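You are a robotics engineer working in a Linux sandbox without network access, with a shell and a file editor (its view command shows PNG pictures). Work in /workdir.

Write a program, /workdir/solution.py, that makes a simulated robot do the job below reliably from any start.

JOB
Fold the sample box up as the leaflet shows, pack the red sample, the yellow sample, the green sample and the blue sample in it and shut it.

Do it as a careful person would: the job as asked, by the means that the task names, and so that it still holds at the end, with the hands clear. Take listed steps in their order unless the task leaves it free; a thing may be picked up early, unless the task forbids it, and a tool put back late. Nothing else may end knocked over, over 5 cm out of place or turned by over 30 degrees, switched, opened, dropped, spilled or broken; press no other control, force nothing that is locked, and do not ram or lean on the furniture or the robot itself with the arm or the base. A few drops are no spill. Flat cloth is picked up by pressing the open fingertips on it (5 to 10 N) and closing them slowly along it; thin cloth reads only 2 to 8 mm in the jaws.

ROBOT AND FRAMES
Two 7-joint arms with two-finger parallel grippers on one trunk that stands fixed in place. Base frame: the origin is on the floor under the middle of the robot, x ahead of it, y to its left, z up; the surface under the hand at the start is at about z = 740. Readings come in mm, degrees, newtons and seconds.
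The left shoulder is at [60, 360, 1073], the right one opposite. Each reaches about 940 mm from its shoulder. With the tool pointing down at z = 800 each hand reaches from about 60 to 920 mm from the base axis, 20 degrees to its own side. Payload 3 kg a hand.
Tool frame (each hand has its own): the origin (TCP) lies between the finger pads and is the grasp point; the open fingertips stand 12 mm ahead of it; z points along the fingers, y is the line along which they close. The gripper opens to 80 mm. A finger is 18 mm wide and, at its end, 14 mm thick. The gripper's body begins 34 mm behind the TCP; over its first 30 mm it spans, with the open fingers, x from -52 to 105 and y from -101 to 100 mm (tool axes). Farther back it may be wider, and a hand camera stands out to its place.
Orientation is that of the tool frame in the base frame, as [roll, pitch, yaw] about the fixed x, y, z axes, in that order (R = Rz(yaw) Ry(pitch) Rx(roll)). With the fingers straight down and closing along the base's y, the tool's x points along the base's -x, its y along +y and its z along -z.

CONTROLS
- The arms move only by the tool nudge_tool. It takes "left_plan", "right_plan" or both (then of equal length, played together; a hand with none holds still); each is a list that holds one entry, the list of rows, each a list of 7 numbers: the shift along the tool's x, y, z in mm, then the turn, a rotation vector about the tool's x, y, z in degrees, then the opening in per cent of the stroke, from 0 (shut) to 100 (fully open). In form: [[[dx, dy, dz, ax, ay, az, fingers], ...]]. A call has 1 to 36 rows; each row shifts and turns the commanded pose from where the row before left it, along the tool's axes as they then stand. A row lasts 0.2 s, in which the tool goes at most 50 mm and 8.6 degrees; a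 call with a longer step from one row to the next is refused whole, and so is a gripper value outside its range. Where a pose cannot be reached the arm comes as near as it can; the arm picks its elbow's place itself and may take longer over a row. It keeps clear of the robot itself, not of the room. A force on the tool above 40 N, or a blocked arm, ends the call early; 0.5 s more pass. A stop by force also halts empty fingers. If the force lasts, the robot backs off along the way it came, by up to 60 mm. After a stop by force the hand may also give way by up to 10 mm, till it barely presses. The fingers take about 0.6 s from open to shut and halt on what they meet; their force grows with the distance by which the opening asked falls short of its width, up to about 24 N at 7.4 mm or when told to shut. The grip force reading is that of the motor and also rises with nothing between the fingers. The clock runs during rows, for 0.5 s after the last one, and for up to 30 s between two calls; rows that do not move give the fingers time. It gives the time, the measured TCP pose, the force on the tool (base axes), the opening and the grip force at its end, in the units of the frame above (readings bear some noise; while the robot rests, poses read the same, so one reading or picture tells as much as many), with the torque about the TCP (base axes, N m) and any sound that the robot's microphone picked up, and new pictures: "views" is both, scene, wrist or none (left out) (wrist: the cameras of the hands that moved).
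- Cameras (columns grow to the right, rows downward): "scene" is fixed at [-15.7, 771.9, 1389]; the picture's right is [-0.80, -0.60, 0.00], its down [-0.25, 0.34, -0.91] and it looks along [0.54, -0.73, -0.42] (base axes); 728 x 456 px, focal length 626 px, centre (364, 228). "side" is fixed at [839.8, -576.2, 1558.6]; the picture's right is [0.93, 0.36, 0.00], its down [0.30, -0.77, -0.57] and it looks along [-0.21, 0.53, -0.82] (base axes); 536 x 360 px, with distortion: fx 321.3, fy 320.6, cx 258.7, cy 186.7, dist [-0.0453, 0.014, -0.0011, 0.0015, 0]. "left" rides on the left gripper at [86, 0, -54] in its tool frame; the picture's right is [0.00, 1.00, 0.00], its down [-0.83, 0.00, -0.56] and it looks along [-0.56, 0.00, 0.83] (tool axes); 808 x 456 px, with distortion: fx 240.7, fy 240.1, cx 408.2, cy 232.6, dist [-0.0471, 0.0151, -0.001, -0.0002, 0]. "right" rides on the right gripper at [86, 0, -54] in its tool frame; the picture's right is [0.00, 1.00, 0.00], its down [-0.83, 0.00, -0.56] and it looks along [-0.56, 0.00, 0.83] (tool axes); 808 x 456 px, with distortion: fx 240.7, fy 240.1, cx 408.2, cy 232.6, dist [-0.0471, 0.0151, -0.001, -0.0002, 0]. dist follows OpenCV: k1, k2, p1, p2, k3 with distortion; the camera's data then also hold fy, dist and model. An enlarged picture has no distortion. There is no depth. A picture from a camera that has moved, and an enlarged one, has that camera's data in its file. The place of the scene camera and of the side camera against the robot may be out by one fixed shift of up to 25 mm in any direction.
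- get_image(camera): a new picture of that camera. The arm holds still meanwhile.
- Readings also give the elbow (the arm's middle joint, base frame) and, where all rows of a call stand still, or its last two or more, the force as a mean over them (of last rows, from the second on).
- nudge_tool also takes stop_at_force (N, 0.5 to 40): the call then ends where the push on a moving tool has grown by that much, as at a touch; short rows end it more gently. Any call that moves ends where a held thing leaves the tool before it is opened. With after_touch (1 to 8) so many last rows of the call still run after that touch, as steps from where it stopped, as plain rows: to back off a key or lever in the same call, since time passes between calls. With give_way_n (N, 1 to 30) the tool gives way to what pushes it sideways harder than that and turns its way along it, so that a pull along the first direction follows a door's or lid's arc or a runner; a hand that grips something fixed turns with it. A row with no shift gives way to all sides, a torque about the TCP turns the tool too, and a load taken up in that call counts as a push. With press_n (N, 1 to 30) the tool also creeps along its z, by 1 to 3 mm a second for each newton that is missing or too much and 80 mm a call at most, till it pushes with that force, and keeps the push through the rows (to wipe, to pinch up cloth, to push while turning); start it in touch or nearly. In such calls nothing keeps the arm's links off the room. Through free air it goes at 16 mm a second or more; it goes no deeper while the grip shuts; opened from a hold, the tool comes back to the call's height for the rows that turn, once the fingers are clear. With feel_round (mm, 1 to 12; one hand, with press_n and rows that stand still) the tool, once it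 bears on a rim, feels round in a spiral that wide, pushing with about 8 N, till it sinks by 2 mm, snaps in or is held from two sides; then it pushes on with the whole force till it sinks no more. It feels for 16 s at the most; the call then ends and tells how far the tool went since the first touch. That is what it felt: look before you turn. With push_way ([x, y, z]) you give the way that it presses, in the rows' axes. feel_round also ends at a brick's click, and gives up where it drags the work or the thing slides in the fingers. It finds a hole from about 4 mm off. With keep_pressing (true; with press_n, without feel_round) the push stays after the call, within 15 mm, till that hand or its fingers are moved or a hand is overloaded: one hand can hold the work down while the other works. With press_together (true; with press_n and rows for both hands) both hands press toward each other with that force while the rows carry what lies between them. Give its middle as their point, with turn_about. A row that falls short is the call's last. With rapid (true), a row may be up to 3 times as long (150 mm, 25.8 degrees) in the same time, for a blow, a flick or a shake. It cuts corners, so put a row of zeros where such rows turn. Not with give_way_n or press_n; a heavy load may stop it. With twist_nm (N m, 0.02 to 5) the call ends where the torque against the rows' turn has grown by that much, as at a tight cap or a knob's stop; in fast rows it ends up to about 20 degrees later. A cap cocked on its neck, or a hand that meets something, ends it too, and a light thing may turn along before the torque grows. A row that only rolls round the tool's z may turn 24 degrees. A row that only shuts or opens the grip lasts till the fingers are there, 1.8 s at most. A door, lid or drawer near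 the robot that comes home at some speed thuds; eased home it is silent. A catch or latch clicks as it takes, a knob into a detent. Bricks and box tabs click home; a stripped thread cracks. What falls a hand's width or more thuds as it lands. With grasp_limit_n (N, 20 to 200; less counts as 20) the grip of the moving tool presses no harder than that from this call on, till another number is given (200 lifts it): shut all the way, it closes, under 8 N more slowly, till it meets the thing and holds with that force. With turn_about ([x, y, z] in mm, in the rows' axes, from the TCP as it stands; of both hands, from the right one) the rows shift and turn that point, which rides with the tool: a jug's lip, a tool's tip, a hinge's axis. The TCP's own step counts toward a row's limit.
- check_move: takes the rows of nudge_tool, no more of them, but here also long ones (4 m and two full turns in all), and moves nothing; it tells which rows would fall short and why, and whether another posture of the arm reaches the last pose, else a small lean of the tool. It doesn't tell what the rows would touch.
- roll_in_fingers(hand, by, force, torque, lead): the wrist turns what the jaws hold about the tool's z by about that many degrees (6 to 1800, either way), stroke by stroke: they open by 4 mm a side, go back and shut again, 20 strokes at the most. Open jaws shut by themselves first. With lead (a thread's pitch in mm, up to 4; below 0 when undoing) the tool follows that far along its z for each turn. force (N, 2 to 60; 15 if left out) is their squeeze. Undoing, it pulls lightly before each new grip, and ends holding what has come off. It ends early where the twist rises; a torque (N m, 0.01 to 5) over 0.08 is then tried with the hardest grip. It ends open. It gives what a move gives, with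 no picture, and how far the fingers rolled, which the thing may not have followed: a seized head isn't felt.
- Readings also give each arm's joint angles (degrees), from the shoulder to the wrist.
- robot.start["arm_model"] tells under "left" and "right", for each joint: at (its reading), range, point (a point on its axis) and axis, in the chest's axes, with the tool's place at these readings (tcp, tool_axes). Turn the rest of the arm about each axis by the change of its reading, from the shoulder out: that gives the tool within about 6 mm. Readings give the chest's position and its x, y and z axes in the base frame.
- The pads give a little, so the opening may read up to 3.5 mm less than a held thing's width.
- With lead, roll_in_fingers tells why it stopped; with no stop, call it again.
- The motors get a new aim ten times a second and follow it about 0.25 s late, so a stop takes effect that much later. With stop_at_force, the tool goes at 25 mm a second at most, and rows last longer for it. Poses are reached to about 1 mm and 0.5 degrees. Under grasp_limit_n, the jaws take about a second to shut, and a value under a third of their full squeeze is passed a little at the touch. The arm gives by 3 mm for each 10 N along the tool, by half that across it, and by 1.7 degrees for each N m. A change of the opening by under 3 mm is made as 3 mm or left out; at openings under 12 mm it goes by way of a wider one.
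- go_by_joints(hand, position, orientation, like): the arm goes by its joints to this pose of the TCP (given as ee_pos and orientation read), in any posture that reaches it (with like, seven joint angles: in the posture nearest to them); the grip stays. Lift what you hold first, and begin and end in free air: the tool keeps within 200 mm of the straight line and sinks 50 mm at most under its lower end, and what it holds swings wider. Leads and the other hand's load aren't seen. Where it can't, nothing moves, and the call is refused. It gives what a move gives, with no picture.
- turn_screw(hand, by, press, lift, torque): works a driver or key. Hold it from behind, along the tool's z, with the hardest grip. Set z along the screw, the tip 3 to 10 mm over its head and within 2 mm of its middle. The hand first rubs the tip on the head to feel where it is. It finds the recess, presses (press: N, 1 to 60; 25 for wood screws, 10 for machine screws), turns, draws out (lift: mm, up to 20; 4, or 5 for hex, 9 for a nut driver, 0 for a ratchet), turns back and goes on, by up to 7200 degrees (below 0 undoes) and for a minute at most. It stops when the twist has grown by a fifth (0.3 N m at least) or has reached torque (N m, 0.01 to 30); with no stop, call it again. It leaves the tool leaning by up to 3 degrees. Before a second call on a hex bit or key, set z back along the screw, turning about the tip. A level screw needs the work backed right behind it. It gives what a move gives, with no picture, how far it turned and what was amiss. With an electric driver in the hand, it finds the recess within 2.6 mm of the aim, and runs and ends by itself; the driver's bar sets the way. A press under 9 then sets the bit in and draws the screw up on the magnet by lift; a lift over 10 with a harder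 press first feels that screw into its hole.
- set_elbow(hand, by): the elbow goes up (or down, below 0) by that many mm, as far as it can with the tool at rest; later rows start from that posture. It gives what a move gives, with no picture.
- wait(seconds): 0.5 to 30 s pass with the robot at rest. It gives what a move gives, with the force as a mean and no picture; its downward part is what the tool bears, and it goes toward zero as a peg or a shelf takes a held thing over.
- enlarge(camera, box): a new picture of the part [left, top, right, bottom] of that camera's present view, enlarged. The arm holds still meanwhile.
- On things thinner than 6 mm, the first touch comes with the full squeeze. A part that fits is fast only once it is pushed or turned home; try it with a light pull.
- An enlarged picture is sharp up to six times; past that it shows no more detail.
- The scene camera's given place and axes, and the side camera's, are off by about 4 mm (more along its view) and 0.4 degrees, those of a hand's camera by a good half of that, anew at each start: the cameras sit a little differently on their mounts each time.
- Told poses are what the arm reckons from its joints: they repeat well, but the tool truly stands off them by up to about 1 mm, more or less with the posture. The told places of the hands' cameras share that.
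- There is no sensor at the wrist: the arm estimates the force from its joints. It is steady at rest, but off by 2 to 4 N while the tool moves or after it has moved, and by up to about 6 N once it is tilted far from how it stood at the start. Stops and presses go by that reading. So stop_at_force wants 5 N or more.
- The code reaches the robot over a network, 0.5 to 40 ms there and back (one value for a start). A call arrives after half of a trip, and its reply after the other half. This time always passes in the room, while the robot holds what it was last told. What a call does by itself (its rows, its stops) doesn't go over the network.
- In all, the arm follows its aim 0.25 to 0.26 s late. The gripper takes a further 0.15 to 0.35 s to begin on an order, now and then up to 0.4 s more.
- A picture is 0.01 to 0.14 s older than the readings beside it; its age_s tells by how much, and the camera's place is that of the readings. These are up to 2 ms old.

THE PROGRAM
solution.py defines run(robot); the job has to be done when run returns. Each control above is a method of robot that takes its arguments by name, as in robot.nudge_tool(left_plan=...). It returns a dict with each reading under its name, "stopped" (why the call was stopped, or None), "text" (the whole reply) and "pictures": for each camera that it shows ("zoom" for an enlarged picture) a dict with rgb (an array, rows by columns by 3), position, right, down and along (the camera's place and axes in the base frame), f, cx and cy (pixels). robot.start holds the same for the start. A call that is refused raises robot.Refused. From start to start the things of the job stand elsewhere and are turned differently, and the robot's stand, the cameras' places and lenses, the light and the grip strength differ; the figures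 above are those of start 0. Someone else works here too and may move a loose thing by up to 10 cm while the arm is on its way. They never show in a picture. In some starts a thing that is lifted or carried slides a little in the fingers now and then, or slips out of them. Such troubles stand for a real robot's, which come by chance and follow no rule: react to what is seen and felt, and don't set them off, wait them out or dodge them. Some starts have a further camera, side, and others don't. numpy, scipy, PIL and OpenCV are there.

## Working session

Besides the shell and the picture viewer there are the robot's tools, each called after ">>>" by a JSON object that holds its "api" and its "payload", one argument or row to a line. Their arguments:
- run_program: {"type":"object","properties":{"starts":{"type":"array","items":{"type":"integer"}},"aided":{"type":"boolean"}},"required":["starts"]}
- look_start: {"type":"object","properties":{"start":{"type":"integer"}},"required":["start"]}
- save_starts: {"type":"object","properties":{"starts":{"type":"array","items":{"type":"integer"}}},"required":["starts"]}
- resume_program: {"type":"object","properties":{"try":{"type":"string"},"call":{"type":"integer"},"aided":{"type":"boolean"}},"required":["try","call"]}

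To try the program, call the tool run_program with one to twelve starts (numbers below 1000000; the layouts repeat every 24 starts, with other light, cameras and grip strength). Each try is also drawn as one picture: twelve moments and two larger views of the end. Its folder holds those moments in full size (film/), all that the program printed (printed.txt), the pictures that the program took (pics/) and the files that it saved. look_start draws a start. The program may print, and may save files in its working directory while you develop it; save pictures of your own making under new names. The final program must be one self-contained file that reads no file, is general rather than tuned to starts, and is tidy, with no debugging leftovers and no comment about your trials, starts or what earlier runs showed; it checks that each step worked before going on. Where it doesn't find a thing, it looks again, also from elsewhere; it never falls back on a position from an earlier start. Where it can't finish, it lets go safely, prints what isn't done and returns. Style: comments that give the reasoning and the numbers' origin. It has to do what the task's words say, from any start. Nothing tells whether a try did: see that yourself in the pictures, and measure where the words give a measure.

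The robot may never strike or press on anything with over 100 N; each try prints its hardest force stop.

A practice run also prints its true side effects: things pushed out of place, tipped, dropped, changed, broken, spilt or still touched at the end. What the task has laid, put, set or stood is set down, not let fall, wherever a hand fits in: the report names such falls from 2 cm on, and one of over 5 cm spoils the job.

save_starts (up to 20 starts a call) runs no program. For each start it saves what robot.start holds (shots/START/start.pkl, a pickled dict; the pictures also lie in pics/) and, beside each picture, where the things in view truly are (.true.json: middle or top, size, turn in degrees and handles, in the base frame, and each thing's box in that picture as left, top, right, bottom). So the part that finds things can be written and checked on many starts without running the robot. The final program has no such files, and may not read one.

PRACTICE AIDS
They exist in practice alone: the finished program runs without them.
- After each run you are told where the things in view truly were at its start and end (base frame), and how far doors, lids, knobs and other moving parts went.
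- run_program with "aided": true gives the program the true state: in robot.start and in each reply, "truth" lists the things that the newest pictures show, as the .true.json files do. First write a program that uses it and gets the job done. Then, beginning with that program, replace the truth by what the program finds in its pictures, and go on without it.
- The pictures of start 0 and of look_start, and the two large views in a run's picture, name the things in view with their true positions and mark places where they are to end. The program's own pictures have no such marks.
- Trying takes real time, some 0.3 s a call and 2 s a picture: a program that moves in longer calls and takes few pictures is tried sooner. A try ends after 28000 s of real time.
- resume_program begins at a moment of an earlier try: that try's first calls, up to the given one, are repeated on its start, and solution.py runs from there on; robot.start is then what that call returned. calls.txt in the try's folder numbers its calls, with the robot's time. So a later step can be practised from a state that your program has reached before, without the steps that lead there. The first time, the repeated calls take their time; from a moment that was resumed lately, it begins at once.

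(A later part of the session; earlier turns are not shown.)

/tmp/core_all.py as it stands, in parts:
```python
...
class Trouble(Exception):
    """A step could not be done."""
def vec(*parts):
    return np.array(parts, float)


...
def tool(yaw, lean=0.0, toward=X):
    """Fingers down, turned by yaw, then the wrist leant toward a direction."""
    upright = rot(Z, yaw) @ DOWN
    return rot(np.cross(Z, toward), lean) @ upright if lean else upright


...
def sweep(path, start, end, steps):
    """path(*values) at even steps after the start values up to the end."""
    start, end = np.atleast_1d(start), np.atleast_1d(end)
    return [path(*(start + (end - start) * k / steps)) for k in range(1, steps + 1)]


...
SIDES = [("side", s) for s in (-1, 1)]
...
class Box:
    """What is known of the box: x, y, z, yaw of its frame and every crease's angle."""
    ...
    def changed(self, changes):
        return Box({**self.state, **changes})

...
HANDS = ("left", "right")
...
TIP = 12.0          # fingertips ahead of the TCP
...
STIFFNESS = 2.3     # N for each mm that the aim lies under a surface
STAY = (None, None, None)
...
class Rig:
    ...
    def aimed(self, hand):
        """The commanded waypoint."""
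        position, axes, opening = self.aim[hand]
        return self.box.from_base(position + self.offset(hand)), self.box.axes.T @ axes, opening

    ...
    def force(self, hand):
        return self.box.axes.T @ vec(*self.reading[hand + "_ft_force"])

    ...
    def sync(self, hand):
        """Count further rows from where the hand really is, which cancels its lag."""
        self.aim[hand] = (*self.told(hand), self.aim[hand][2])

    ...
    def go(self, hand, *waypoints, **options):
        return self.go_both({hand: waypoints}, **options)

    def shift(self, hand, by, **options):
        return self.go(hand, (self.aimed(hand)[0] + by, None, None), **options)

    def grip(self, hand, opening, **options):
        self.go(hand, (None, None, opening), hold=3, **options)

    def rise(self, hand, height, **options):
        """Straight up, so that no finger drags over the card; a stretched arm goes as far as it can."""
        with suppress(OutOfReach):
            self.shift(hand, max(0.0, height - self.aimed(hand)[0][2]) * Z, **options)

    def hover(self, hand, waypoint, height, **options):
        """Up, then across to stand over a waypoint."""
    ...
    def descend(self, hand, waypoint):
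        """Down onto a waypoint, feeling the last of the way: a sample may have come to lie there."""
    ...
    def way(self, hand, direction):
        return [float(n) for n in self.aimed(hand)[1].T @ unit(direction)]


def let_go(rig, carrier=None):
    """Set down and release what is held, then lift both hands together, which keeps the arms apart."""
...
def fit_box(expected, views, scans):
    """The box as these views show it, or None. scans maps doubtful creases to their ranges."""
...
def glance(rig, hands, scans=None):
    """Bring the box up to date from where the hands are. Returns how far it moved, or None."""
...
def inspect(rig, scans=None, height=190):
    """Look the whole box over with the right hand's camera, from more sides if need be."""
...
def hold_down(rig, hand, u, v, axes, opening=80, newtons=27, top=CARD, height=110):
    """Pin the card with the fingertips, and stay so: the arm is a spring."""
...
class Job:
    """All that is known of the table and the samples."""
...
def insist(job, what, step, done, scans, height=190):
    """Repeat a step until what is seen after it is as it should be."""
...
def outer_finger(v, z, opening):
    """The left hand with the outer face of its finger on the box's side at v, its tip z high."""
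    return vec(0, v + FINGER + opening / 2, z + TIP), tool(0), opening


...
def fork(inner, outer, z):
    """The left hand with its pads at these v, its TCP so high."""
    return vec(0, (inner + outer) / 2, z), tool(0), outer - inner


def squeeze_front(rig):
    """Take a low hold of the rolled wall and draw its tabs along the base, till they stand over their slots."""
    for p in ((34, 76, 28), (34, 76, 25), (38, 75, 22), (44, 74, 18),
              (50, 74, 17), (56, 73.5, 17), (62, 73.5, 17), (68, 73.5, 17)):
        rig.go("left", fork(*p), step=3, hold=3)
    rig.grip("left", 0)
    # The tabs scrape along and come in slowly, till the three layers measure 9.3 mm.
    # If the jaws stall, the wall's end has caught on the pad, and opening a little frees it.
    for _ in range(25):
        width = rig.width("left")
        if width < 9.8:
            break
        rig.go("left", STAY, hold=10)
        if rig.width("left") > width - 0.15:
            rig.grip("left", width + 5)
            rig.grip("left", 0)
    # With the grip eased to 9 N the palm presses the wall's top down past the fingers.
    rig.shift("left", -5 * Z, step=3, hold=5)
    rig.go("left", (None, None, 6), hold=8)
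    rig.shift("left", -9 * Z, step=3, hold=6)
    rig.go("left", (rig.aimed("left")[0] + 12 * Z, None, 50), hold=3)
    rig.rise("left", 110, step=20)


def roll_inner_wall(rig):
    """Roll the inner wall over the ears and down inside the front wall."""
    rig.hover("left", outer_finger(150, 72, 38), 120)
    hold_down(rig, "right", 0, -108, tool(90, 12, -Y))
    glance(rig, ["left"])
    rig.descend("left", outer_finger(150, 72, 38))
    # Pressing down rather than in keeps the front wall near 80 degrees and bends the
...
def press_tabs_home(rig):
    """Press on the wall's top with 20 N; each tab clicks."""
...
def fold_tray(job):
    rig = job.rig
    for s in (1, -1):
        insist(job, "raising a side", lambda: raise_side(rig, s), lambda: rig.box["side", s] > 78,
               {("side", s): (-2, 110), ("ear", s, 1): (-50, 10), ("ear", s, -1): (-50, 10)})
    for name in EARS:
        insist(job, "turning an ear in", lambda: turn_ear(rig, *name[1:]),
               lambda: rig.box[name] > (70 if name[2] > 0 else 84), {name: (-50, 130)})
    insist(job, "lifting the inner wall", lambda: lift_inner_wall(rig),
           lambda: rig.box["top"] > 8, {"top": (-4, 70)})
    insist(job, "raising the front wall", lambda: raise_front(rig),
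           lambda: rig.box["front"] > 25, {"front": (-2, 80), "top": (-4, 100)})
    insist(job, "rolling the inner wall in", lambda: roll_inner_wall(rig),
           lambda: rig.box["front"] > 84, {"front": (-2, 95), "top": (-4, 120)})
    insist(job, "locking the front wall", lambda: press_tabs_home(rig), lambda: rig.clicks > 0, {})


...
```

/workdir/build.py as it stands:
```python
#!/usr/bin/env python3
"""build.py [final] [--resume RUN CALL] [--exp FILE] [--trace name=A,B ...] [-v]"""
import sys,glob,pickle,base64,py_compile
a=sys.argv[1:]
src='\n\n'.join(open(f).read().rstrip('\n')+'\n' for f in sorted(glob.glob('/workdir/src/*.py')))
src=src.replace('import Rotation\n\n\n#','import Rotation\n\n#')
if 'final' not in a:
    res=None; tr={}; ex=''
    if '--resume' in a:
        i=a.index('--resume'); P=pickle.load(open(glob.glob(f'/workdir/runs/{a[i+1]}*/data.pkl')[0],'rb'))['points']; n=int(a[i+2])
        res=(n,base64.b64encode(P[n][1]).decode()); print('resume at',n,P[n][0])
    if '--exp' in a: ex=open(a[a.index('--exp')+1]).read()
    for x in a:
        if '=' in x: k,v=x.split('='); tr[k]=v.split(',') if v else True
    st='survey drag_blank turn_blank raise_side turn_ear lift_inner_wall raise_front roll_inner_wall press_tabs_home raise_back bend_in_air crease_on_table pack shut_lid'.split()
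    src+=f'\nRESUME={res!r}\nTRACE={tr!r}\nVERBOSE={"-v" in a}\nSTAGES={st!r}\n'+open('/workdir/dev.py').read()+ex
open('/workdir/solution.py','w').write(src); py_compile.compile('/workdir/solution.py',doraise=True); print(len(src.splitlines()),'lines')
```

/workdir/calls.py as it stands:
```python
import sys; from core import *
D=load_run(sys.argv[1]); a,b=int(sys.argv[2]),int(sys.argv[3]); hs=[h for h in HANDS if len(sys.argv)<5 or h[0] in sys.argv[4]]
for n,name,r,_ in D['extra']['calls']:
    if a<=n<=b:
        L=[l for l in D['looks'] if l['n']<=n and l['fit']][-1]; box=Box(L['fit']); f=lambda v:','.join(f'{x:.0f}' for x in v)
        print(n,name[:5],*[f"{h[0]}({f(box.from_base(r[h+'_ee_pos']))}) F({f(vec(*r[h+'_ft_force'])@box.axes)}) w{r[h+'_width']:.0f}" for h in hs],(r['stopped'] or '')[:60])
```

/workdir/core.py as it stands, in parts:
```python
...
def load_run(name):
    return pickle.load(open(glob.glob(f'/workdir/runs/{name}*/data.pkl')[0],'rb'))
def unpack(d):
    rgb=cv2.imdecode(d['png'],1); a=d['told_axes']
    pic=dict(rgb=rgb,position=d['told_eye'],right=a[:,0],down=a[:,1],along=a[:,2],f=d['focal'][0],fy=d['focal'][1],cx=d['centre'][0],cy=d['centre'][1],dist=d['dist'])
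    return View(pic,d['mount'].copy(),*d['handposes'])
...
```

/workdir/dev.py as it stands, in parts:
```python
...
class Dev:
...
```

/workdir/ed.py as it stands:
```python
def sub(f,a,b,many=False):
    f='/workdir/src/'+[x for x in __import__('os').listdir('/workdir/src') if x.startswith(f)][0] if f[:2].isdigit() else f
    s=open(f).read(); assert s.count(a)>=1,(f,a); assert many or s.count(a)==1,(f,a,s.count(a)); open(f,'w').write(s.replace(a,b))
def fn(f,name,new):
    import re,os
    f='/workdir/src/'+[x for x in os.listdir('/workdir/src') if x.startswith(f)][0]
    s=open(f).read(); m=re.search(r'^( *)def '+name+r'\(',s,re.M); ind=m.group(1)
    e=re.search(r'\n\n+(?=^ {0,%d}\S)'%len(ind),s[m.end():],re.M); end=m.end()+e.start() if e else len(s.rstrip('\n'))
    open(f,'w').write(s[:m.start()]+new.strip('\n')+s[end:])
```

```bash
cd /workdir; cat src/40*; cat src/70*
```

```text
# ---------------------------------------------------------------------------
# Fitting the box to pictures by its edges
# ---------------------------------------------------------------------------

EDGE_STEP = 0.10  # least fall in paleness over 2 px that counts as an edge; grain gives ~0.03
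ALL_RIMS = np.arange(len(RIM_PANEL))
MOUNT_SPREAD = [3, 3, 3, 0.3, 0.3, 0.3]  # mm and degrees, from the robot's data


class Edges:
    """The rim points where a view should show white card end against something darker."""

    def __init__(self, view, box, which=ALL_RIMS):
        points, along, facing = box.rims(which)
        sight = view.pose()[0] - points
        distance = np.linalg.norm(sight, axis=1)
        crease = RIM_FACE[which] == 0
        # A crease's outline lies half the card's thickness beside its axis.
        beside = np.cross(along, sight)
        beside /= np.linalg.norm(beside, axis=1)[:, None]
        pixels = view.project(points + CARD / 2 * beside * crease[:, None])
        step = view.project(points + along) - view.project(points)
        normals = np.c_[-step[:, 1], step[:, 0]] / (np.linalg.norm(step, axis=1)[:, None] + 1e-9)
        # A face seen flatter than 10 degrees is too thin to give an edge.
        keep = view.shows(pixels, 6) & (crease | (np.sum(sight * facing, 1) > 0.17 * distance))
        if keep.any():
            solids = box.solids() + view.hands
            is_card = np.array([name in PANELS for *_, name in solids] + [False])
            probes = np.vstack([pixels[keep] + d * normals[keep] for d in (-2.0, 0.8, 2.5)])
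            hit, cut, depth = (a.reshape(3, -1) for a in view.first_hit(view.rays(probes), solids))
            own_depth = -sight[keep] @ view.pose()[1][:, 2]
            white = is_card[hit[0]] & ~cut[0] & (np.abs(depth[0] - own_depth) < 12)
            dark = (hit[1:] == -1) | (cut[1:] & ~crease[keep])
            keep[keep] = white & dark.all(0)
        self.view, self.which = view, which[keep]
        self.pixels, self.normals = pixels[keep], normals[keep]

    def search(self, reach):
        """Offset (px) and strength of the best falling edge within reach of each point."""
        if not len(self.which):
            return np.zeros(0), np.zeros(0)
        steps = np.arange(-reach - 1.5, reach + 1.6, 0.5)
        line = self.pixels[:, None] + steps[:, None] * self.normals[:, None]
        aside = self.normals[:, None, ::-1] * vec(1, -1)
        profile = np.mean([lookup(self.view.pale, line + d * aside) for d in (-1.5, 0, 1.5)], 0)
        fall = profile[:, :-4] - profile[:, 4:]
        offsets = steps[2:-2]
        best = 1 + np.argmax(fall[:, 1:-1] * np.exp(-0.5 * (offsets[1:-1] / reach) ** 2), 1)
        before, peak, after = (fall[np.arange(len(best)), best + d] for d in (-1, 0, 1))
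        bend = np.minimum(before - 2 * peak + after, -1e-6)
        return offsets[best] + 0.5 * np.clip(0.5 * (before - after) / bend, -1, 1), peak

    def found(self, reach=2.0):
        offset, strength = self.search(reach)
        return (strength > EDGE_STEP) & (np.abs(offset) < reach + 0.3)


def support(box, views, which=ALL_RIMS, reach=2.0):
    """How many edge points the views bear out, and how many they should show."""
    found = np.concatenate([Edges(view, box, which).found(reach) for view in views])
    return int(found.sum()), len(found)


def merit(box, views, which=ALL_RIMS, reach=2.0):
    """Edges found less half of those missed: shade can hide an edge, but seldom makes one."""
    found, expected = support(box, views, which, reach)
    return found - 0.5 * (expected - found)


def refine(box, views, free, reaches=(8, 5, 3, 2), mounts=(), which=ALL_RIMS):
    """Robust least squares on the edge offsets.

    free maps each value that may change to how far it may well be off, which keeps a
    crease that no picture shows where it was. With mounts, those cameras are fitted too.
    """
    keys = list(free)
    spread = np.r_[[free[k] for k in keys], MOUNT_SPREAD * len(mounts)]
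    values = np.concatenate([[box[k] for k in keys], *(m[:6] for m in mounts)])
    expected = np.r_[values[:len(keys)], np.zeros(6 * len(mounts))]

    def apply(numbers):
        for i, mount in enumerate(mounts):
            mount[:6] = numbers[len(keys) + 6 * i:][:6]
        return box.changed(dict(zip(keys, numbers)))

    for reach in reaches:
        edges = [Edges(view, apply(values), which) for view in views]
        offset, strength = (np.concatenate(c) for c in zip(*(e.search(reach) for e in edges)))

        def across(numbers):
            trial = apply(numbers)
            return np.concatenate([np.sum(e.view.project(trial.rims(e.which)[0]) * e.normals, 1)
                                   for e in edges])

        here = across(values)
        slope = np.stack([across(values + 0.01 * d) - here for d in np.eye(len(values))], 1) / 0.01
        step = np.zeros(len(values))
        for scale in (reach, reach * 0.7, reach * 0.5, reach * 0.5):
            # Neighbouring points share their errors, so each counts as a 2 px measurement.
            weight = 0.25 * (strength > EDGE_STEP) / (1 + ((offset - slope @ step) / scale) ** 2) ** 2
            step = np.linalg.solve(slope.T @ (slope * weight[:, None]) + np.diag(spread ** -2.0),
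                                   slope.T @ (weight * offset) + (expected - values) / spread ** 2)
        values = values + step
    return apply(values)


def scan_creases(box, views, scans, keep=6):
    """The likeliest settings of these creases, each tried over its whole range.

    They are taken from the base outward, in steps that move what they carry by 2.5 mm.
    A narrow wall tells little of its own angle, so several settings are followed up.
    """
    names, ranked = list(scans), [(0.0, box)]
    for i, name in enumerate(names):
        which = ALL_RIMS[rims_carried_by([name]) & ~rims_carried_by(names[i + 1:])]
        panel = PANELS[name]
        lever = np.linalg.norm(np.cross(RIM_POINT[which] - panel.hinge, panel.axis), axis=1).max()
        trials = [(score - 0.02 * abs(angle - box[name]), start.changed({name: angle})) for score, start in ranked
                  for angle in np.arange(*scans[name], np.degrees(2.5 / max(lever, 30)))]
        ranked = []
        for score, trial in sorted(((score + 2 * merit(trial, views, which[::2], 2.5), trial)
                                    for score, trial in trials), key=lambda r: -r[0]):
            if len(ranked) < keep and all(max(abs(trial[n] - b[n]) for n in names) > 5 for _, b in ranked):
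                ranked.append((score, trial))
    return [trial for _, trial in ranked]


def search_places(box, view, reach_x, reach_y, reach_yaw, rims, step=8.0):
    """The six likeliest places of the box in one view, by trying a grid of them."""
    smooth = cv2.GaussianBlur(view.pale, (0, 0), 1.2)
    slope = np.stack(np.gradient(smooth)[::-1], -1)
    # Every edge counts alike, so that the table's edge against the floor does not win.
    slope /= np.maximum(np.linalg.norm(slope, axis=2, keepdims=True), EDGE_STEP / 2)
    pixel = np.linalg.norm(view.pose()[0] - box.origin) / view.focal[0]
    slope = cv2.GaussianBlur(slope, (0, 0), 0.4 * step / pixel)
    shifts = np.array([(x, y, 0) for x in np.arange(-reach_x, reach_x + 1, step)
                       for y in np.arange(-reach_y, reach_y + 1, step)])
    ranked = []
    for yaw in box["yaw"] + np.arange(-reach_yaw, reach_yaw + 1, step / 2.5):
        turned = box.changed({"yaw": yaw})
        which = Edges(view, turned, rims).which
        if not len(which):
            continue
        points, along, _ = turned.rims(which[::len(which) // 100 + 1])
        pixels = view.project(points + shifts[:, None])
        way = view.project(points + along + shifts[:, None]) - pixels
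        here = lookup(slope, pixels)
        fall = (here[..., 0] * way[..., 1] - here[..., 1] * way[..., 0]) / (np.linalg.norm(way, axis=2) + 1e-9)
        scores = np.mean(fall * view.shows(pixels), 1)
        x, y, _ = box.origin + shifts[scores.argmax()]
        ranked.append((scores.max(), turned.changed({"x": x, "y": y})))
    return [place for _, place in sorted(ranked, key=lambda r: -r[0])[:6]]


def relocate(box, views, reach_x, reach_y, reach_yaw, rims=ALL_RIMS):
    places = [refine(place, views, {"x": 10, "y": 10, "yaw": 4}, (12, 8, 5, 3), which=rims)
              for view in views for place in search_places(box, view, reach_x, reach_y, reach_yaw, rims)]
    return max(places + [box], key=lambda place: merit(place, views, rims, 4.0))
# ---------------------------------------------------------------------------
# Looking
# ---------------------------------------------------------------------------

PLACE = {"x": 4, "y": 4, "yaw": 2}


def borne_out(box, views, which=ALL_RIMS, share=0.6, least=25):
    """A right fit finds over nine edge points in ten, a wrong place under half."""
    found, expected = support(box, views, which)
    return expected >= least and found > share * expected


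def fit_box(expected, views, scans):
    """The box as these views show it, or None. scans maps doubtful creases to their ranges."""
    certain = ALL_RIMS[~rims_carried_by(scans)]
    free = {**PLACE, **{name: 3 for name in expected.state if name in PANELS}, **dict.fromkeys(scans, 8)}
    # Where it should be; else searched for as a whole; else by the parts whose shape is sure.
    for search_by in [None, ALL_RIMS] + [certain] * bool(scans):
        box = expected if search_by is None else relocate(expected, views, 120, 120, 40, search_by)
        box = refine(box, views, PLACE, which=certain)
        fit = refine(box, views, free, (8, 5, 3, 2) if scans else (4, 3, 2))
        if not all(borne_out(fit, views, ALL_RIMS[rims_carried_by([name])], 0.93, 8) for name in scans):
            others = [refine(other, views, free, (4, 3, 2)) for other in scan_creases(box, views, scans)]
            # What was expected has a start of five points.
            fit = max([fit] + others, key=lambda trial: merit(trial, views) + 5 * (trial is fit))
        if borne_out(fit, views, share=0.6 if search_by is None else 0.75):
            return fit
    return None


def glance(rig, hands, scans=None):
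    """Bring the box up to date from where the hands are. Returns how far it moved, or None."""
    views = [rig.view(hand) for hand in hands]
    box = fit_box(rig.box, views, scans or {})
    if box is None:
        return None
    marks = [(0, -150, 0), (0, 150, 0)]
    moved = np.linalg.norm(box.to_base(marks) - rig.box.to_base(marks), axis=1).max()
    # Part of the box, seen from close by, can match at a wrong place: a shift has to be plain.
    if moved > 5 and not borne_out(box, views, share=0.85):
        return None
    rig.box = box
    return moved


def stand_clear(rig, hand):
    """Up and to the hand's own side, over nothing that stands tall."""
    if hand == "left" and rig.at("right")[1] > 100:  # it has reached across for a sample
        stand_clear(rig, "right")
    side = 1 if hand == "left" else -1
    rig.rise(hand, 150)
    place = vec(520, rig.box["y"] + 30 + side * 300, rig.box["z"] + 260)
    rig.hover(hand, rig.local(place, DOWN), 0)
    rig.unwind(hand)


def inspect(rig, scans=None, height=190):
    """Look the whole box over with the right hand's camera, from more sides if need be."""
    stand_clear(rig, "left")
    views = []
    for yaw in (0, 90, 180, 45):
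        rig.hover("right", (vec(-20, -50, height), tool(yaw), 80), height, hold=1)
        rig.unwind("right")
        views.insert(0, rig.view("right"))
        box = fit_box(rig.box, views[:2], scans or {}) if len(views) > 1 else None
        if box:
            rig.box = box
            return views
    raise Trouble("the box is not to be seen")


def come_over(rig, hand, waypoint, height=110):
    """Stand over a waypoint and look once more, since the box may have been moved meanwhile."""
    for _ in range(3):
        rig.hover(hand, waypoint, height, hold=1)
        moved = glance(rig, [hand])
        if moved is None or moved < 5:
            return


def hold_down(rig, hand, u, v, axes, opening=80, newtons=27, top=CARD, height=110):
    """Pin the card with the fingertips, and stay so: the arm is a spring."""
    touch = vec(u, v, top) - tip_drop(axes)
    come_over(rig, hand, (touch, axes, opening), height)
    rig.elbow_out(hand)
    rig.descend(hand, (touch + 2 * Z, axes, opening))
    unloaded = rig.force(hand)[2]
    rig.go(hand, (touch - 0.8 * newtons / STIFFNESS * Z, None, None), step=3, hold=2)
    if abs(rig.at(hand)[2] - touch[2]) > 4:
        raise Trouble(f"the {hand} hand does not find the card where it should be")
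    missing = newtons - (rig.force(hand)[2] - min(unloaded, 0))
    rig.shift(hand, -np.clip(missing / STIFFNESS, 0, 6) * Z, step=2, hold=1)


def feel_height(rig, hand, u, v, axes):
    """How much higher than reckoned the flat card lies, by a touch."""
    come_over(rig, hand, (vec(u, v, 40), axes, 80), 90)
    rig.go(hand, (vec(u, v, 40), None, None), step=25)
    if not rig.go(hand, (vec(u, v, -10), None, None), step=3, stop_at_force=7):
        raise Trouble("no table under the box")
    rig.shift(hand, -4 * Z, step=2, hold=1)
    error = rig.at(hand)[2] - TIP - CARD
    rig.rise(hand, 90)
    return error


def calibrate(rig, hand, position, yaws):
    """Views of the flat blank with the wrist turned, which part the camera's errors from its place."""
    views = []
    for yaw in yaws:
        rig.hover(hand, (position, tool(yaw), 80), position[2], hold=1)
        views.append(rig.view(hand))
    return views


def fit_camera(rig, hand, views):
    """Fit a hand's camera and the blank together; None if they do not agree in every view."""
    box = refine(rig.box, views, {"x": 10, "y": 10, "yaw": 3}, (12, 8, 5, 3, 2), [rig.mount[hand]])
    if all(borne_out(box, [view]) for view in views):
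        return box
    rig.mount[hand][:] = 0
    return None


def find_blank(rig):
    """Find the flat blank, which lies in front of the right arm with its lid to the right."""
    for x, y in ((560, -300), (560, -150), (620, -420)):
        rig.go_both({"left": [rig.local(vec(560, y + 450, 1050), DOWN, 80)],
                     "right": [rig.local(vec(x, y, 1050), DOWN, 80)]}, hold=1)
        views = [rig.view("right"), rig.view("left")]
        guess = Box({"x": x + 120, "y": y + 150, "z": rig.box["z"], "yaw": 0})
        box = relocate(guess, views[:1], 150, 280, 45)
        found, expected = support(box, views[:1], reach=5.0)
        if found > 0.6 * expected > 60:
            rig.box = box
            # Shut, the fingers hide other parts of the table than open.
            rig.go_both({hand: [(None, None, 0)] for hand in HANDS}, hold=4)
            return views + [rig.view(hand) for hand in HANDS]
    raise Trouble("the flat box is not to be seen")


def survey(rig):
    """Find the blank, the table's height and both cameras' errors. Returns the views from above."""
    rig.box = Box({"z": 740.0})  # the height given for the table, until it has been touched
    for _ in range(3):
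        overview = find_blank(rig)
        stand_clear(rig, "left")
        views = calibrate(rig, "right", vec(-20, -50, 180), (0, 180, 90))
        box = fit_camera(rig, "right", views)
        if box is None:
            continue
        rig.box = box
        rig.box = box.changed({"z": box["z"] + feel_height(rig, "right", 0, 0, tool(90))})
        rig.box = fit_camera(rig, "right", views) or rig.box
        stand_clear(rig, "right")
        box = fit_camera(rig, "left", calibrate(rig, "left", vec(-70, 150, 180), (0, -180, -90)))
        if box is not None and np.linalg.norm(rig.box.origin - box.origin) < 7:
            rig.mount["left"][6:] += (rig.box.origin - box.origin)[:2]
            return overview
    raise Trouble("the cameras' pictures of the flat box do not agree")
```

```bash
cd /workdir; python3 calls.py 089_start98 335 354 | cut -c1-200; ls -d runs/079_start8*; grep -n 'roll_inner' runs/079_start8/printed.txt | head -2
```

```text
335 nudge l(3,183,100) F(-2,1,1) w38 r(-1,-102,16) F(-12,2,28) w80 
336 nudge l(2,184,84) F(-2,-1,-2) w38 r(-1,-102,16) F(-12,1,27) w80 
337 nudge l(3,79,62) F(-2,1,2) w38 r(-1,-102,16) F(-11,1,27) w80 
338 nudge l(3,72,60) F(-3,1,4) w34 r(-1,-102,16) F(-11,1,27) w80 
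339 nudge l(3,67,57) F(-1,4,2) w37 r(-1,-102,16) F(-11,1,27) w80 
340 nudge l(4,64,53) F(-1,3,7) w34 r(-1,-102,16) F(-11,1,26) w80 
341 nudge l(4,62,50) F(-0,1,8) w31 r(-1,-102,16) F(-10,1,26) w80 
342 nudge l(4,62,44) F(0,-1,8) w26 r(-1,-102,16) F(-10,1,26) w80 
343 nudge l(4,64,37) F(1,-2,8) w23 r(-1,-102,16) F(-11,1,27) w80 
344 nudge l(3,61,33) F(-1,-0,3) w32 r(-1,-102,16) F(-10,1,27) w80 
345 nudge l(3,57,29) F(-1,-1,1) w42 r(-1,-102,16) F(-10,1,27) w80 
346 nudge l(3,56,25) F(-2,-1,1) w42 r(-1,-102,16) F(-10,1,27) w80 
347 nudge l(3,57,22) F(-0,-5,-1) w37 r(-1,-102,16) F(-10,2,27) w80 
348 nudge l(3,60,18) F(1,-5,-1) w29 r(-1,-102,16) F(-10,2,27) w80 
349 nudge l(3,62,17) F(1,-6,2) w25 r(-1,-102,16) F(-10,2,27) w80 
350 nudge l(3,66,18) F(-3,-3,1) w20 r(0,-101,16) F(-8,4,26) w80 
351 nudge l(3,69,17) F(-1,-4,-1) w12 r(0,-101,16) F(-7,4,26) w80 
352 nudge l(5,72,16) F(-3,1,0) w9 r(3,-103,16) F(-2,-0,3) w80 stopped in row 3 (right hand): the force on the tool passed 
353 nudge l(4,71,17) F(-2,-0,-0) w39 r(3,-103,16) F(-2,0,4) w80 
354 nudge l(4,72,152) F(-1,-0,-1) w39 r(2,-102,149) F(-1,1,-2) w80 
runs/079_start8
39:>> #340 roll_inner_wall t=694 real=1035
44:>> #398 roll_inner_wall t=815 real=1265
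```

```bash
cd /workdir; ls *.py; cat ed.py; head -30 refit.py 2>/dev/null; cat src/10* | head -60
```

```text
armfk.py
build.py
calls.py
core.py
dev.py
devlib.py
ed.py
guard.py
lay.py
lib0.py
lib1.py
ortho.py
reach.py
refit.py
resee.py
showsee.py
solution.py
spikes.py
spikes2.py
steps.py
tools_list.py
def sub(f,a,b,many=False):
    f='/workdir/src/'+[x for x in __import__('os').listdir('/workdir/src') if x.startswith(f)][0] if f[:2].isdigit() else f
    s=open(f).read(); assert s.count(a)>=1,(f,a); assert many or s.count(a)==1,(f,a,s.count(a)); open(f,'w').write(s.replace(a,b))
def fn(f,name,new):
    import re,os
    f='/workdir/src/'+[x for x in os.listdir('/workdir/src') if x.startswith(f)][0]
    s=open(f).read(); m=re.search(r'^( *)def '+name+r'\(',s,re.M); ind=m.group(1)
    e=re.search(r'\n\n+(?=^ {0,%d}\S)'%len(ind),s[m.end():],re.M); end=m.end()+e.start() if e else len(s.rstrip('\n'))
    open(f,'w').write(s[:m.start()]+new.strip('\n')+s[end:])
import sys,time; from core import *
from multiprocessing import Pool
SHORT={('side',-1):'NS',('side',1):'FS',('ear',-1,1):'NFE',('ear',1,1):'FFE',('ear',-1,-1):'NBE',('ear',1,-1):'FBE','front':'FW','top':'WT','inner':'IW','back':'BW','lid':'LID','flap':'FL',('wing',-1):'NW',('wing',1):'FWG'}
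def one(a):
    run,L=a; cv2.setNumThreads(1)
    views=[unpack(v) for v in L['views']]; scans=dict(L['scans']); T=L['truth']
    if 'front' in scans: scans={'front':(-2,95),'top':(-4,160)}
    t=time.time(); r=fit_box(Box(L['prior']),views,scans)
    if not r: return f"{run} #{L['n']} NONE"
    sup=support(r,views); car=support(r,views,ALL_RIMS[rims_carried_by(scans)])
    bad=max([abs(r[k]-T[k]) for k in scans if k in T]+[0])>4 or np.hypot(r['x']-T['x'],r['y']-T['y'])>3
    return ('!' if bad else ' ')+f"{run} #{L['n']} {sup[0]}/{sup[1]} c{car[0]}/{car[1]} {time.time()-t:.0f}s d({r['x']-T['x']:.1f},{r['y']-T['y']:.1f},{r['yaw']-T['yaw']:.1f}) "+' '.join(f"{SHORT[k]}{r[k]:.0f}/{T[k]:.0f}" for k in SHORT if k in T and (k in scans or abs(r[k]-T[k])>4))
if __name__=='__main__':
    jobs=[(run,L) for run in sys.argv[1:] if run[0]!='-' for L in load_run(run)['looks'] if L['scans'] and L['truth']]
    with Pool(2) as p:
        for s in p.imap(one,jobs):
            if '-a' in sys.argv or s[0]!=' ' or int(s.split('s d(')[0].split()[-1])>3: print(s)
    print(len(jobs))
# ---------------------------------------------------------------------------
# Geometry helpers (mm and degrees throughout)
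# ---------------------------------------------------------------------------

X, Y, Z = np.eye(3)
DOWN = np.diag([-1.0, 1.0, -1.0])  # fingers straight down, closing along y


class Trouble(Exception):
    """A step could not be done."""


def vec(*parts):
    return np.array(parts, float)


def unit(v):
    v = np.asarray(v, float)
    return v / np.linalg.norm(v)


def cos_sin(deg):
    return np.cos(np.radians(deg)), np.sin(np.radians(deg))


def rot(axis, deg):
    x, y, z = unit(axis)
    k = np.array([[0, -z, y], [z, 0, -x], [-y, x, 0]])
    c, s = cos_sin(deg)
    return np.eye(3) + s * k + (1 - c) * k @ k


def wrap(deg, period=360.0):
    return (deg + period / 2) % period - period / 2


def tool(yaw, lean=0.0, toward=X):
    """Fingers down, turned by yaw, then the wrist leant toward a direction."""
    upright = rot(Z, yaw) @ DOWN
    return rot(np.cross(Z, toward), lean) @ upright if lean else upright


def lattice(*ranges):
    """Every combination of these values, one to a row."""
    return np.stack(np.meshgrid(*ranges), -1).reshape(-1, len(ranges))


def sweep(path, start, end, steps):
    """path(*values) at even steps after the start values up to the end."""
    start, end = np.atleast_1d(start), np.atleast_1d(end)
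    return [path(*(start + (end - start) * k / steps)) for k in range(1, steps + 1)]


class Solid:
    """A convex prism: an outline in its own x-y plane between two heights."""

    def __init__(self, outline, low, high):
        outline = np.array(outline, float)
        side = np.roll(outline, -1, 0) - outline
        if np.sum(outline[:, 0] * side[:, 1] - outline[:, 1] * side[:, 0]) < 0:
```

```bash
cd /workdir; cp -r src /tmp/src_ctx15_a; python3 - <<'EOF'
from ed import *
fn('75','squeeze_front','''
def squeeze_front(rig):
    """Take a low hold of the rolled wall and draw its tabs along the base, till they stand over their slots."""
    for p in ((34, 76, 28), (34, 76, 25), (38, 75, 22), (44, 74, 18), (50, 74, 17)):
        rig.go("left", fork(*p), step=3, hold=3)
    # From here on the jaws hold the box, and would drag it from under a pinning hand.
    rig.shift("right", max(0, rig.force("right")[2] - 2) / STIFFNESS * Z, step=4)
    for inner in (56, 62, 68):
        rig.go("left", fork(inner, 73.5, 17), step=3, hold=3)
    rig.grip("left", 0)
    # The tabs scrape along and come in slowly, till the three layers measure 9.3 mm.
    # If the jaws stall, the wall's end has caught on the pad, and opening a little frees it.
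    for _ in range(25):
        width = rig.width("left")
        if width < 9.8:
            break
        rig.go("left", STAY, hold=10)
        if rig.width("left") > width - 0.15:
            rig.grip("left", width + 5)
            rig.grip("left", 0)
    if rig.width("left") > 14:
        rig.box = rig.box.changed({"front": 42, "top": 57, "inner": 44})  # as it will spring back
        raise Trouble("the inner wall is wedged between the fingers")
    # With the grip eased to 9 N the palm presses the wall's top down past the fingers.
    rig.shift("left", -5 * Z, step=3, hold=5)
    rig.go("left", (None, None, 6), hold=8)
    rig.shift("left", -9 * Z, step=3, hold=6)
    rig.go("left", (rig.aimed("left")[0] + 12 * Z, None, 50), hold=3)
    rig.rise("left", 110, step=20)
''')
fn('75','roll_inner_wall','''
def leaning_fork(v, z, lean, opening):
    """The left hand leaning back, with the tip of its outer pad at (v, z)."""
    axes = tool(0, lean, Y)
    return vec(0, v, z) - axes @ vec(0, opening / 2, TIP), axes, opening


def roll_inner_wall(rig):
    """Roll the inner wall over the ears and down inside the front wall."""
    if rig.box["top"] + rig.box["inner"] < 75:
        # Pressing down rather than in keeps the front wall near 80 degrees and bends the
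        # upper crease. Further in, the wall would push the ears into the inner wall's way.
        path = [outer_finger(v, z, 38) for v, z in
                ((150, 72), (110, 72), (92, 76), (75, 76), (62, 72), (54, 66), (50, 60), (48, 54), (47, 48))]
        forks = [(54, 88, 58), (47, 84, 55)]
    else:
        # Rolled before, it lies too flat for that: one finger raises the front wall, the other passes over it.
        path = [leaning_fork(*p) for p in ((122, 24, 25, 80), (100, 26, 25, 80), (88, 32, 25, 80), (79, 39, 25, 80),
                                           (79, 39, 25, 40), (79, 39, 25, 40))]
        path += sweep(leaning_fork, (79, 39, 25, 40), (79, 39, 0, 38), 10)
        forks = []
    rig.hover("left", path[0], 120)
    hold_down(rig, "right", 0, -108, tool(90, 12, -Y))
    glance(rig, ["left"])
    rig.descend("left", path[0])
    rig.go("left", *path[1:], step=5)
    # The outer finger now backs the front wall while the other bends the second crease.
    for p in forks + [(45, 80, 50), (46, 77, 44), (49, 75, 38), (53, 75, 33), (44, 76, 32)]:
        rig.go("left", fork(*p), step=3, hold=3)
    squeeze_front(rig)
    rig.rise("right", 110, step=20)
    rig.box = rig.box.changed({"front": 89.5, "top": 79, "inner": 100, **dict.fromkeys(SIDES, 90),
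                               ("ear", 1, 1): 90, ("ear", -1, 1): 90})
''')
sub('75','{"front": (-2, 95), "top": (-4, 120)})','{"front": (-2, 95), "top": (-4, 120), "inner": (-4, 110)})')
EOF
cat core.py | head -20; cat > /tmp/t1.py <<'EOF'
import sys,time; sys.path.insert(0,'/workdir')
from core import *
d=load_run('091_start142')
for L in d['looks']:
    if L['n'] in (379,405,432,475):
        views=[unpack(v) for v in L['views']]; T=L['truth']
        for pr in ({"front":42,"top":57,"inner":44},{"front":40,"top":28,"inner":1},{"front":89.5,"top":79,"inner":100}):
            t=time.time(); r=fit_box(Box({**L['prior'],**pr}),views,{"front": (-2, 95), "top": (-4, 120), "inner": (-4, 110)})
            print(L['n'],pr,r and [round(r[k]) for k in ('front','top','inner')],[T[k] for k in ('front','top','inner')],round(time.time()-t))
EOF
./build.py >/dev/null; python3 /tmp/t1.py
```

```text
import glob
_src=''.join(open(f).read()+'\n\n' for f in sorted(glob.glob('/workdir/src/[0-8]*.py')))
open('/tmp/core_all.py','w').write(_src)
exec(compile(_src,'/tmp/core_all.py','exec'))
np.set_printoptions(precision=2,suppress=True,linewidth=200)
def hand_of(r,h): return (vec(*r[h+'_ee_pos']),Rotation.from_euler('xyz',r[h+'_orientation'],degrees=True).as_matrix(),r[h+'_width'])
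def overlay(view,box,path,scale=2,pale=False):
    im=view.rgb[...,::-1].copy() if not pale else cv2.cvtColor(np.clip(view.pale*200,0,255).astype(np.uint8),cv2.COLOR_GRAY2BGR)
    im=cv2.resize(im,None,fx=scale,fy=scale,interpolation=cv2.INTER_CUBIC)
    e=Edges(view,box); f=e.found()
    for p,ok in zip(e.pixels,f): cv2.circle(im,tuple(int(x) for x in ((p+.5)*scale-.5)*16),20,(0,200,0) if ok else (0,0,255),-1,cv2.LINE_AA,4)
    if path: cv2.imwrite(path,im)
    return im

import pickle,json
def start_views(st):
    r=pickle.load(open(f'/workdir/shots/{st}/start.pkl','rb'))
    return [View(r['pictures'][h],np.zeros(8),hand_of(r,h),hand_of(r,o)) for h,o in (('right','left'),('left','right'))],r
def start_truth(st):
    T={}
379 {'front': 42, 'top': 57, 'inner': 44} [46, 59, 37] [41.8, 57.4, 44.0] 0
379 {'front': 40, 'top': 28, 'inner': 1} [43, 86, 86] [41.8, 57.4, 44.0] 3
379 {'front': 89.5, 'top': 79, 'inner': 100} [40, 80, 22] [41.8, 57.4, 44.0] 3
405 {'front': 42, 'top': 57, 'inner': 44} [43, 58, 40] [40.6, 57.4, 44.0] 3
405 {'front': 40, 'top': 28, 'inner': 1} [54, 29, 57] [40.6, 57.4, 44.0] 3
405 {'front': 89.5, 'top': 79, 'inner': 100} [53, 34, 83] [40.6, 57.4, 44.0] 3
432 {'front': 42, 'top': 57, 'inner': 44} [43, 59, 39] [40.5, 57.4, 44.0] 3
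432 {'front': 40, 'top': 28, 'inner': 1} [58, 10, 73] [40.5, 57.4, 44.0] 3
432 {'front': 89.5, 'top': 79, 'inner': 100} [57, 17, 67] [40.5, 57.4, 44.0] 3
475 {'front': 42, 'top': 57, 'inner': 44} [48, 59, 37] [43.5, 57.4, 44.0] 0
475 {'front': 40, 'top': 28, 'inner': 1} [35, 92, 17] [43.5, 57.4, 44.0] 3
475 {'front': 89.5, 'top': 79, 'inner': 100} [46, 68, 89] [43.5, 57.4, 44.0] 3
```

```bash
cd /workdir; python3 - <<'EOF'
from ed import *
sub('75','{"front": (-2, 95), "top": (-4, 120), "inner": (-4, 110)})','{"front": (-2, 95), "top": (-4, 120)})')
EOF
sed -i 's/, "inner": (-4, 110)})/})/' /tmp/t1.py; python3 /tmp/t1.py
cat > /tmp/e21.py <<'EOF'

def experiment(robot):
    job=Job(robot); rig=job.rig; Dev.n=320
    for h in HANDS: rig.sync(h)
    rig.aim['left']=(*rig.aim['left'][:2],rig.width('left'))
    rig.grip('left',0)
    rig.box = rig.box.changed({"front": 42, "top": 57, "inner": 44})
    let_go(rig)
    inspect(rig,{"front": (-2, 95), "top": (-4, 120)})
    insist(job, "rolling the inner wall in", lambda: roll_inner_wall(rig),
           lambda: rig.box["front"] > 84, {"front": (-2, 95), "top": (-4, 120)})
    insist(job, "locking the front wall", lambda: press_tabs_home(rig), lambda: rig.clicks > 0, {})
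EOF
./build.py --exp /tmp/e21.py --resume 091_start142 280 roll_inner_wall=FW,WT,IW,NFE,FFE
```

```text
379 {'front': 42, 'top': 57, 'inner': 44} [48, 52, 42] [41.8, 57.4, 44.0] 0
379 {'front': 40, 'top': 28, 'inner': 1} [37, 101, 2] [41.8, 57.4, 44.0] 3
379 {'front': 89.5, 'top': 79, 'inner': 100} [40, 76, 100] [41.8, 57.4, 44.0] 3
405 {'front': 42, 'top': 57, 'inner': 44} [44, 55, 42] [40.6, 57.4, 44.0] 3
405 {'front': 40, 'top': 28, 'inner': 1} [36, 100, 1] [40.6, 57.4, 44.0] 3
405 {'front': 89.5, 'top': 79, 'inner': 100} [48, 47, 100] [40.6, 57.4, 44.0] 3
432 {'front': 42, 'top': 57, 'inner': 44} [44, 55, 42] [40.5, 57.4, 44.0] 3
432 {'front': 40, 'top': 28, 'inner': 1} [39, 97, 3] [40.5, 57.4, 44.0] 3
432 {'front': 89.5, 'top': 79, 'inner': 100} [60, -17, 98] [40.5, 57.4, 44.0] 3
475 {'front': 42, 'top': 57, 'inner': 44} [51, 52, 42] [43.5, 57.4, 44.0] 0
475 {'front': 40, 'top': 28, 'inner': 1} [42, 99, 1] [43.5, 57.4, 44.0] 3
475 {'front': 89.5, 'top': 79, 'inner': 100} [42, 78, 100] [43.5, 57.4, 44.0] 3
resume at 280 roll_inner_wall
2487 lines
```

>>> {"api": "resume_program", "payload": {
  "try": "091_start142",
  "call": 320,
  "aided": true
}}

```text
start 142: the program ran to its end; ended at 1517 s after 438 calls; force stops 0; side effects: none; picture: runs/093_start142/film.png
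truly, at the start (base frame, mm): sample box middle [701.0, -83.0, 741.0], turned -178.0 degrees; red sample middle [676.0, 169.0, 755.0], turned -54.0 degrees; sample box inside top [701.0, -84.0, 743.0], turned -178.0 degrees; yellow sample middle [572.0, 238.0, 755.0], turned 141.0 degrees; green sample middle [559.0, 108.0, 755.0], turned 69.0 degrees; blue sample middle [786.0, 134.0, 755.0], turned 18.0 degrees; piston needle middle [397.0, 310.0, 772.0], turned 90.0 degrees; piston needle middle [397.0, 360.0, 772.0], turned 90.0 degrees; piston needle middle [397.0, 410.0, 772.0], turned 90.0 degrees; valve spring middle [349.0, 310.0, 760.0], turned 90.0 degrees; valve spring middle [349.0, 360.0, 760.0], turned 90.0 degrees; needle stand middle [373.0, 360.0, 757.0], turned -90.0 degrees; valve spring middle [349.0, 410.0, 760.0], turned 90.0 degrees; sample box right back ear middle [590.0, -180.0, 741.0], turned to 0.0 degrees (shut 90.0, open 0.0); blue bonnet middle [413.0, 490.0, 770.0], turned 90.0 degrees; sample box right lid wing middle [603.0, -272.0, 741.0], turned to 0.0 degrees (shut 90.0, open 0.0)
truly, at the end (base frame, mm): sample box middle [607.0, -171.0, 742.0], turned 179.0 degrees; red sample middle [676.0, 169.0, 755.0], turned -54.0 degrees; sample box inside top [607.0, -173.0, 743.0], turned 179.0 degrees; yellow sample middle [572.0, 238.0, 755.0], turned 141.0 degrees; green sample middle [559.0, 108.0, 755.0], turned 69.0 degrees; blue sample middle [786.0, 134.0, 755.0], turned 18.0 degrees; sample box right back ear middle [538.0, -238.0, 765.0], turned to 89.5 degrees (shut 90.0, open 0.0); sample box right side middle [514.0, -169.0, 764.0], turned to 86.4 degrees (shut 90.0, open 0.0); sample box inner wall middle [608.0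, -87.0, 790.0], turned to 63.8 degrees (shut 90.0, open 0.0); sample box left back ear middle [673.0, -241.0, 765.0], turned to 88.8 degrees (shut 90.0, open 0.0); sample box right front ear middle [543.0, -98.0, 766.0], turned to 83.0 degrees (shut 90.0, open 0.0); sample box back wall middle [605.0, -265.0, 742.0], turned to -0.0 degrees (shut 90.0, open 0.0); sample box left side middle [700.0, -173.0, 764.0], turned to 86.4 degrees (shut 90.0, open 0.0); sample box wall top middle [609.0, -67.0, 776.0], turned to 43.6 degrees (shut 90.0, open 0.0); sample box front wall middle [608.0, -83.0, 757.0], turned to 44.3 degrees (shut 90.0, open 0.0); sample box left front ear middle [673.0, -100.0, 766.0], turned to 83.0 degrees (shut 90.0, open 0.0)
truly, parts that move: sample box right back ear turns from 90 (shut) to 0 (open) degrees: 0 at the start, 0 to 90.6 on the way, 89.5 at the end; sample box right lid wing turns from 90 (shut) to 0 (open) degrees: 0 at the start, 0 to 0.1 on the way, 0.1 at the end; sample box front wall turns from 90 (shut) to 0 (open) degrees: 41.8 at the start, 41.8 to 89.8 on the way, 44.3 at the end; sample box back wall turns from 90 (shut) to 0 (open) degrees: -0 at the start, -8.1 to 1.3 on the way, -0 at the end; sample box wall top turns from 90 (shut) to 0 (open) degrees: 63.5 at the start, 18.3 to 87.8 on the way, 43.6 at the end; sample box inner wall turns from 90 (shut) to 0 (open) degrees: 57.2 at the start, 43.6 to 108 on the way, 63.8 at the end; sample box left front ear turns from 90 (shut) to 0 (open) degrees: 84.4 at the start, 83 to 91.3 on the way, 83 at the end; sample box right front ear turns from 90 (shut) to 0 (open) degrees: 85.7 at the start, 83 to 91.3 on the way, 83 at the end
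```

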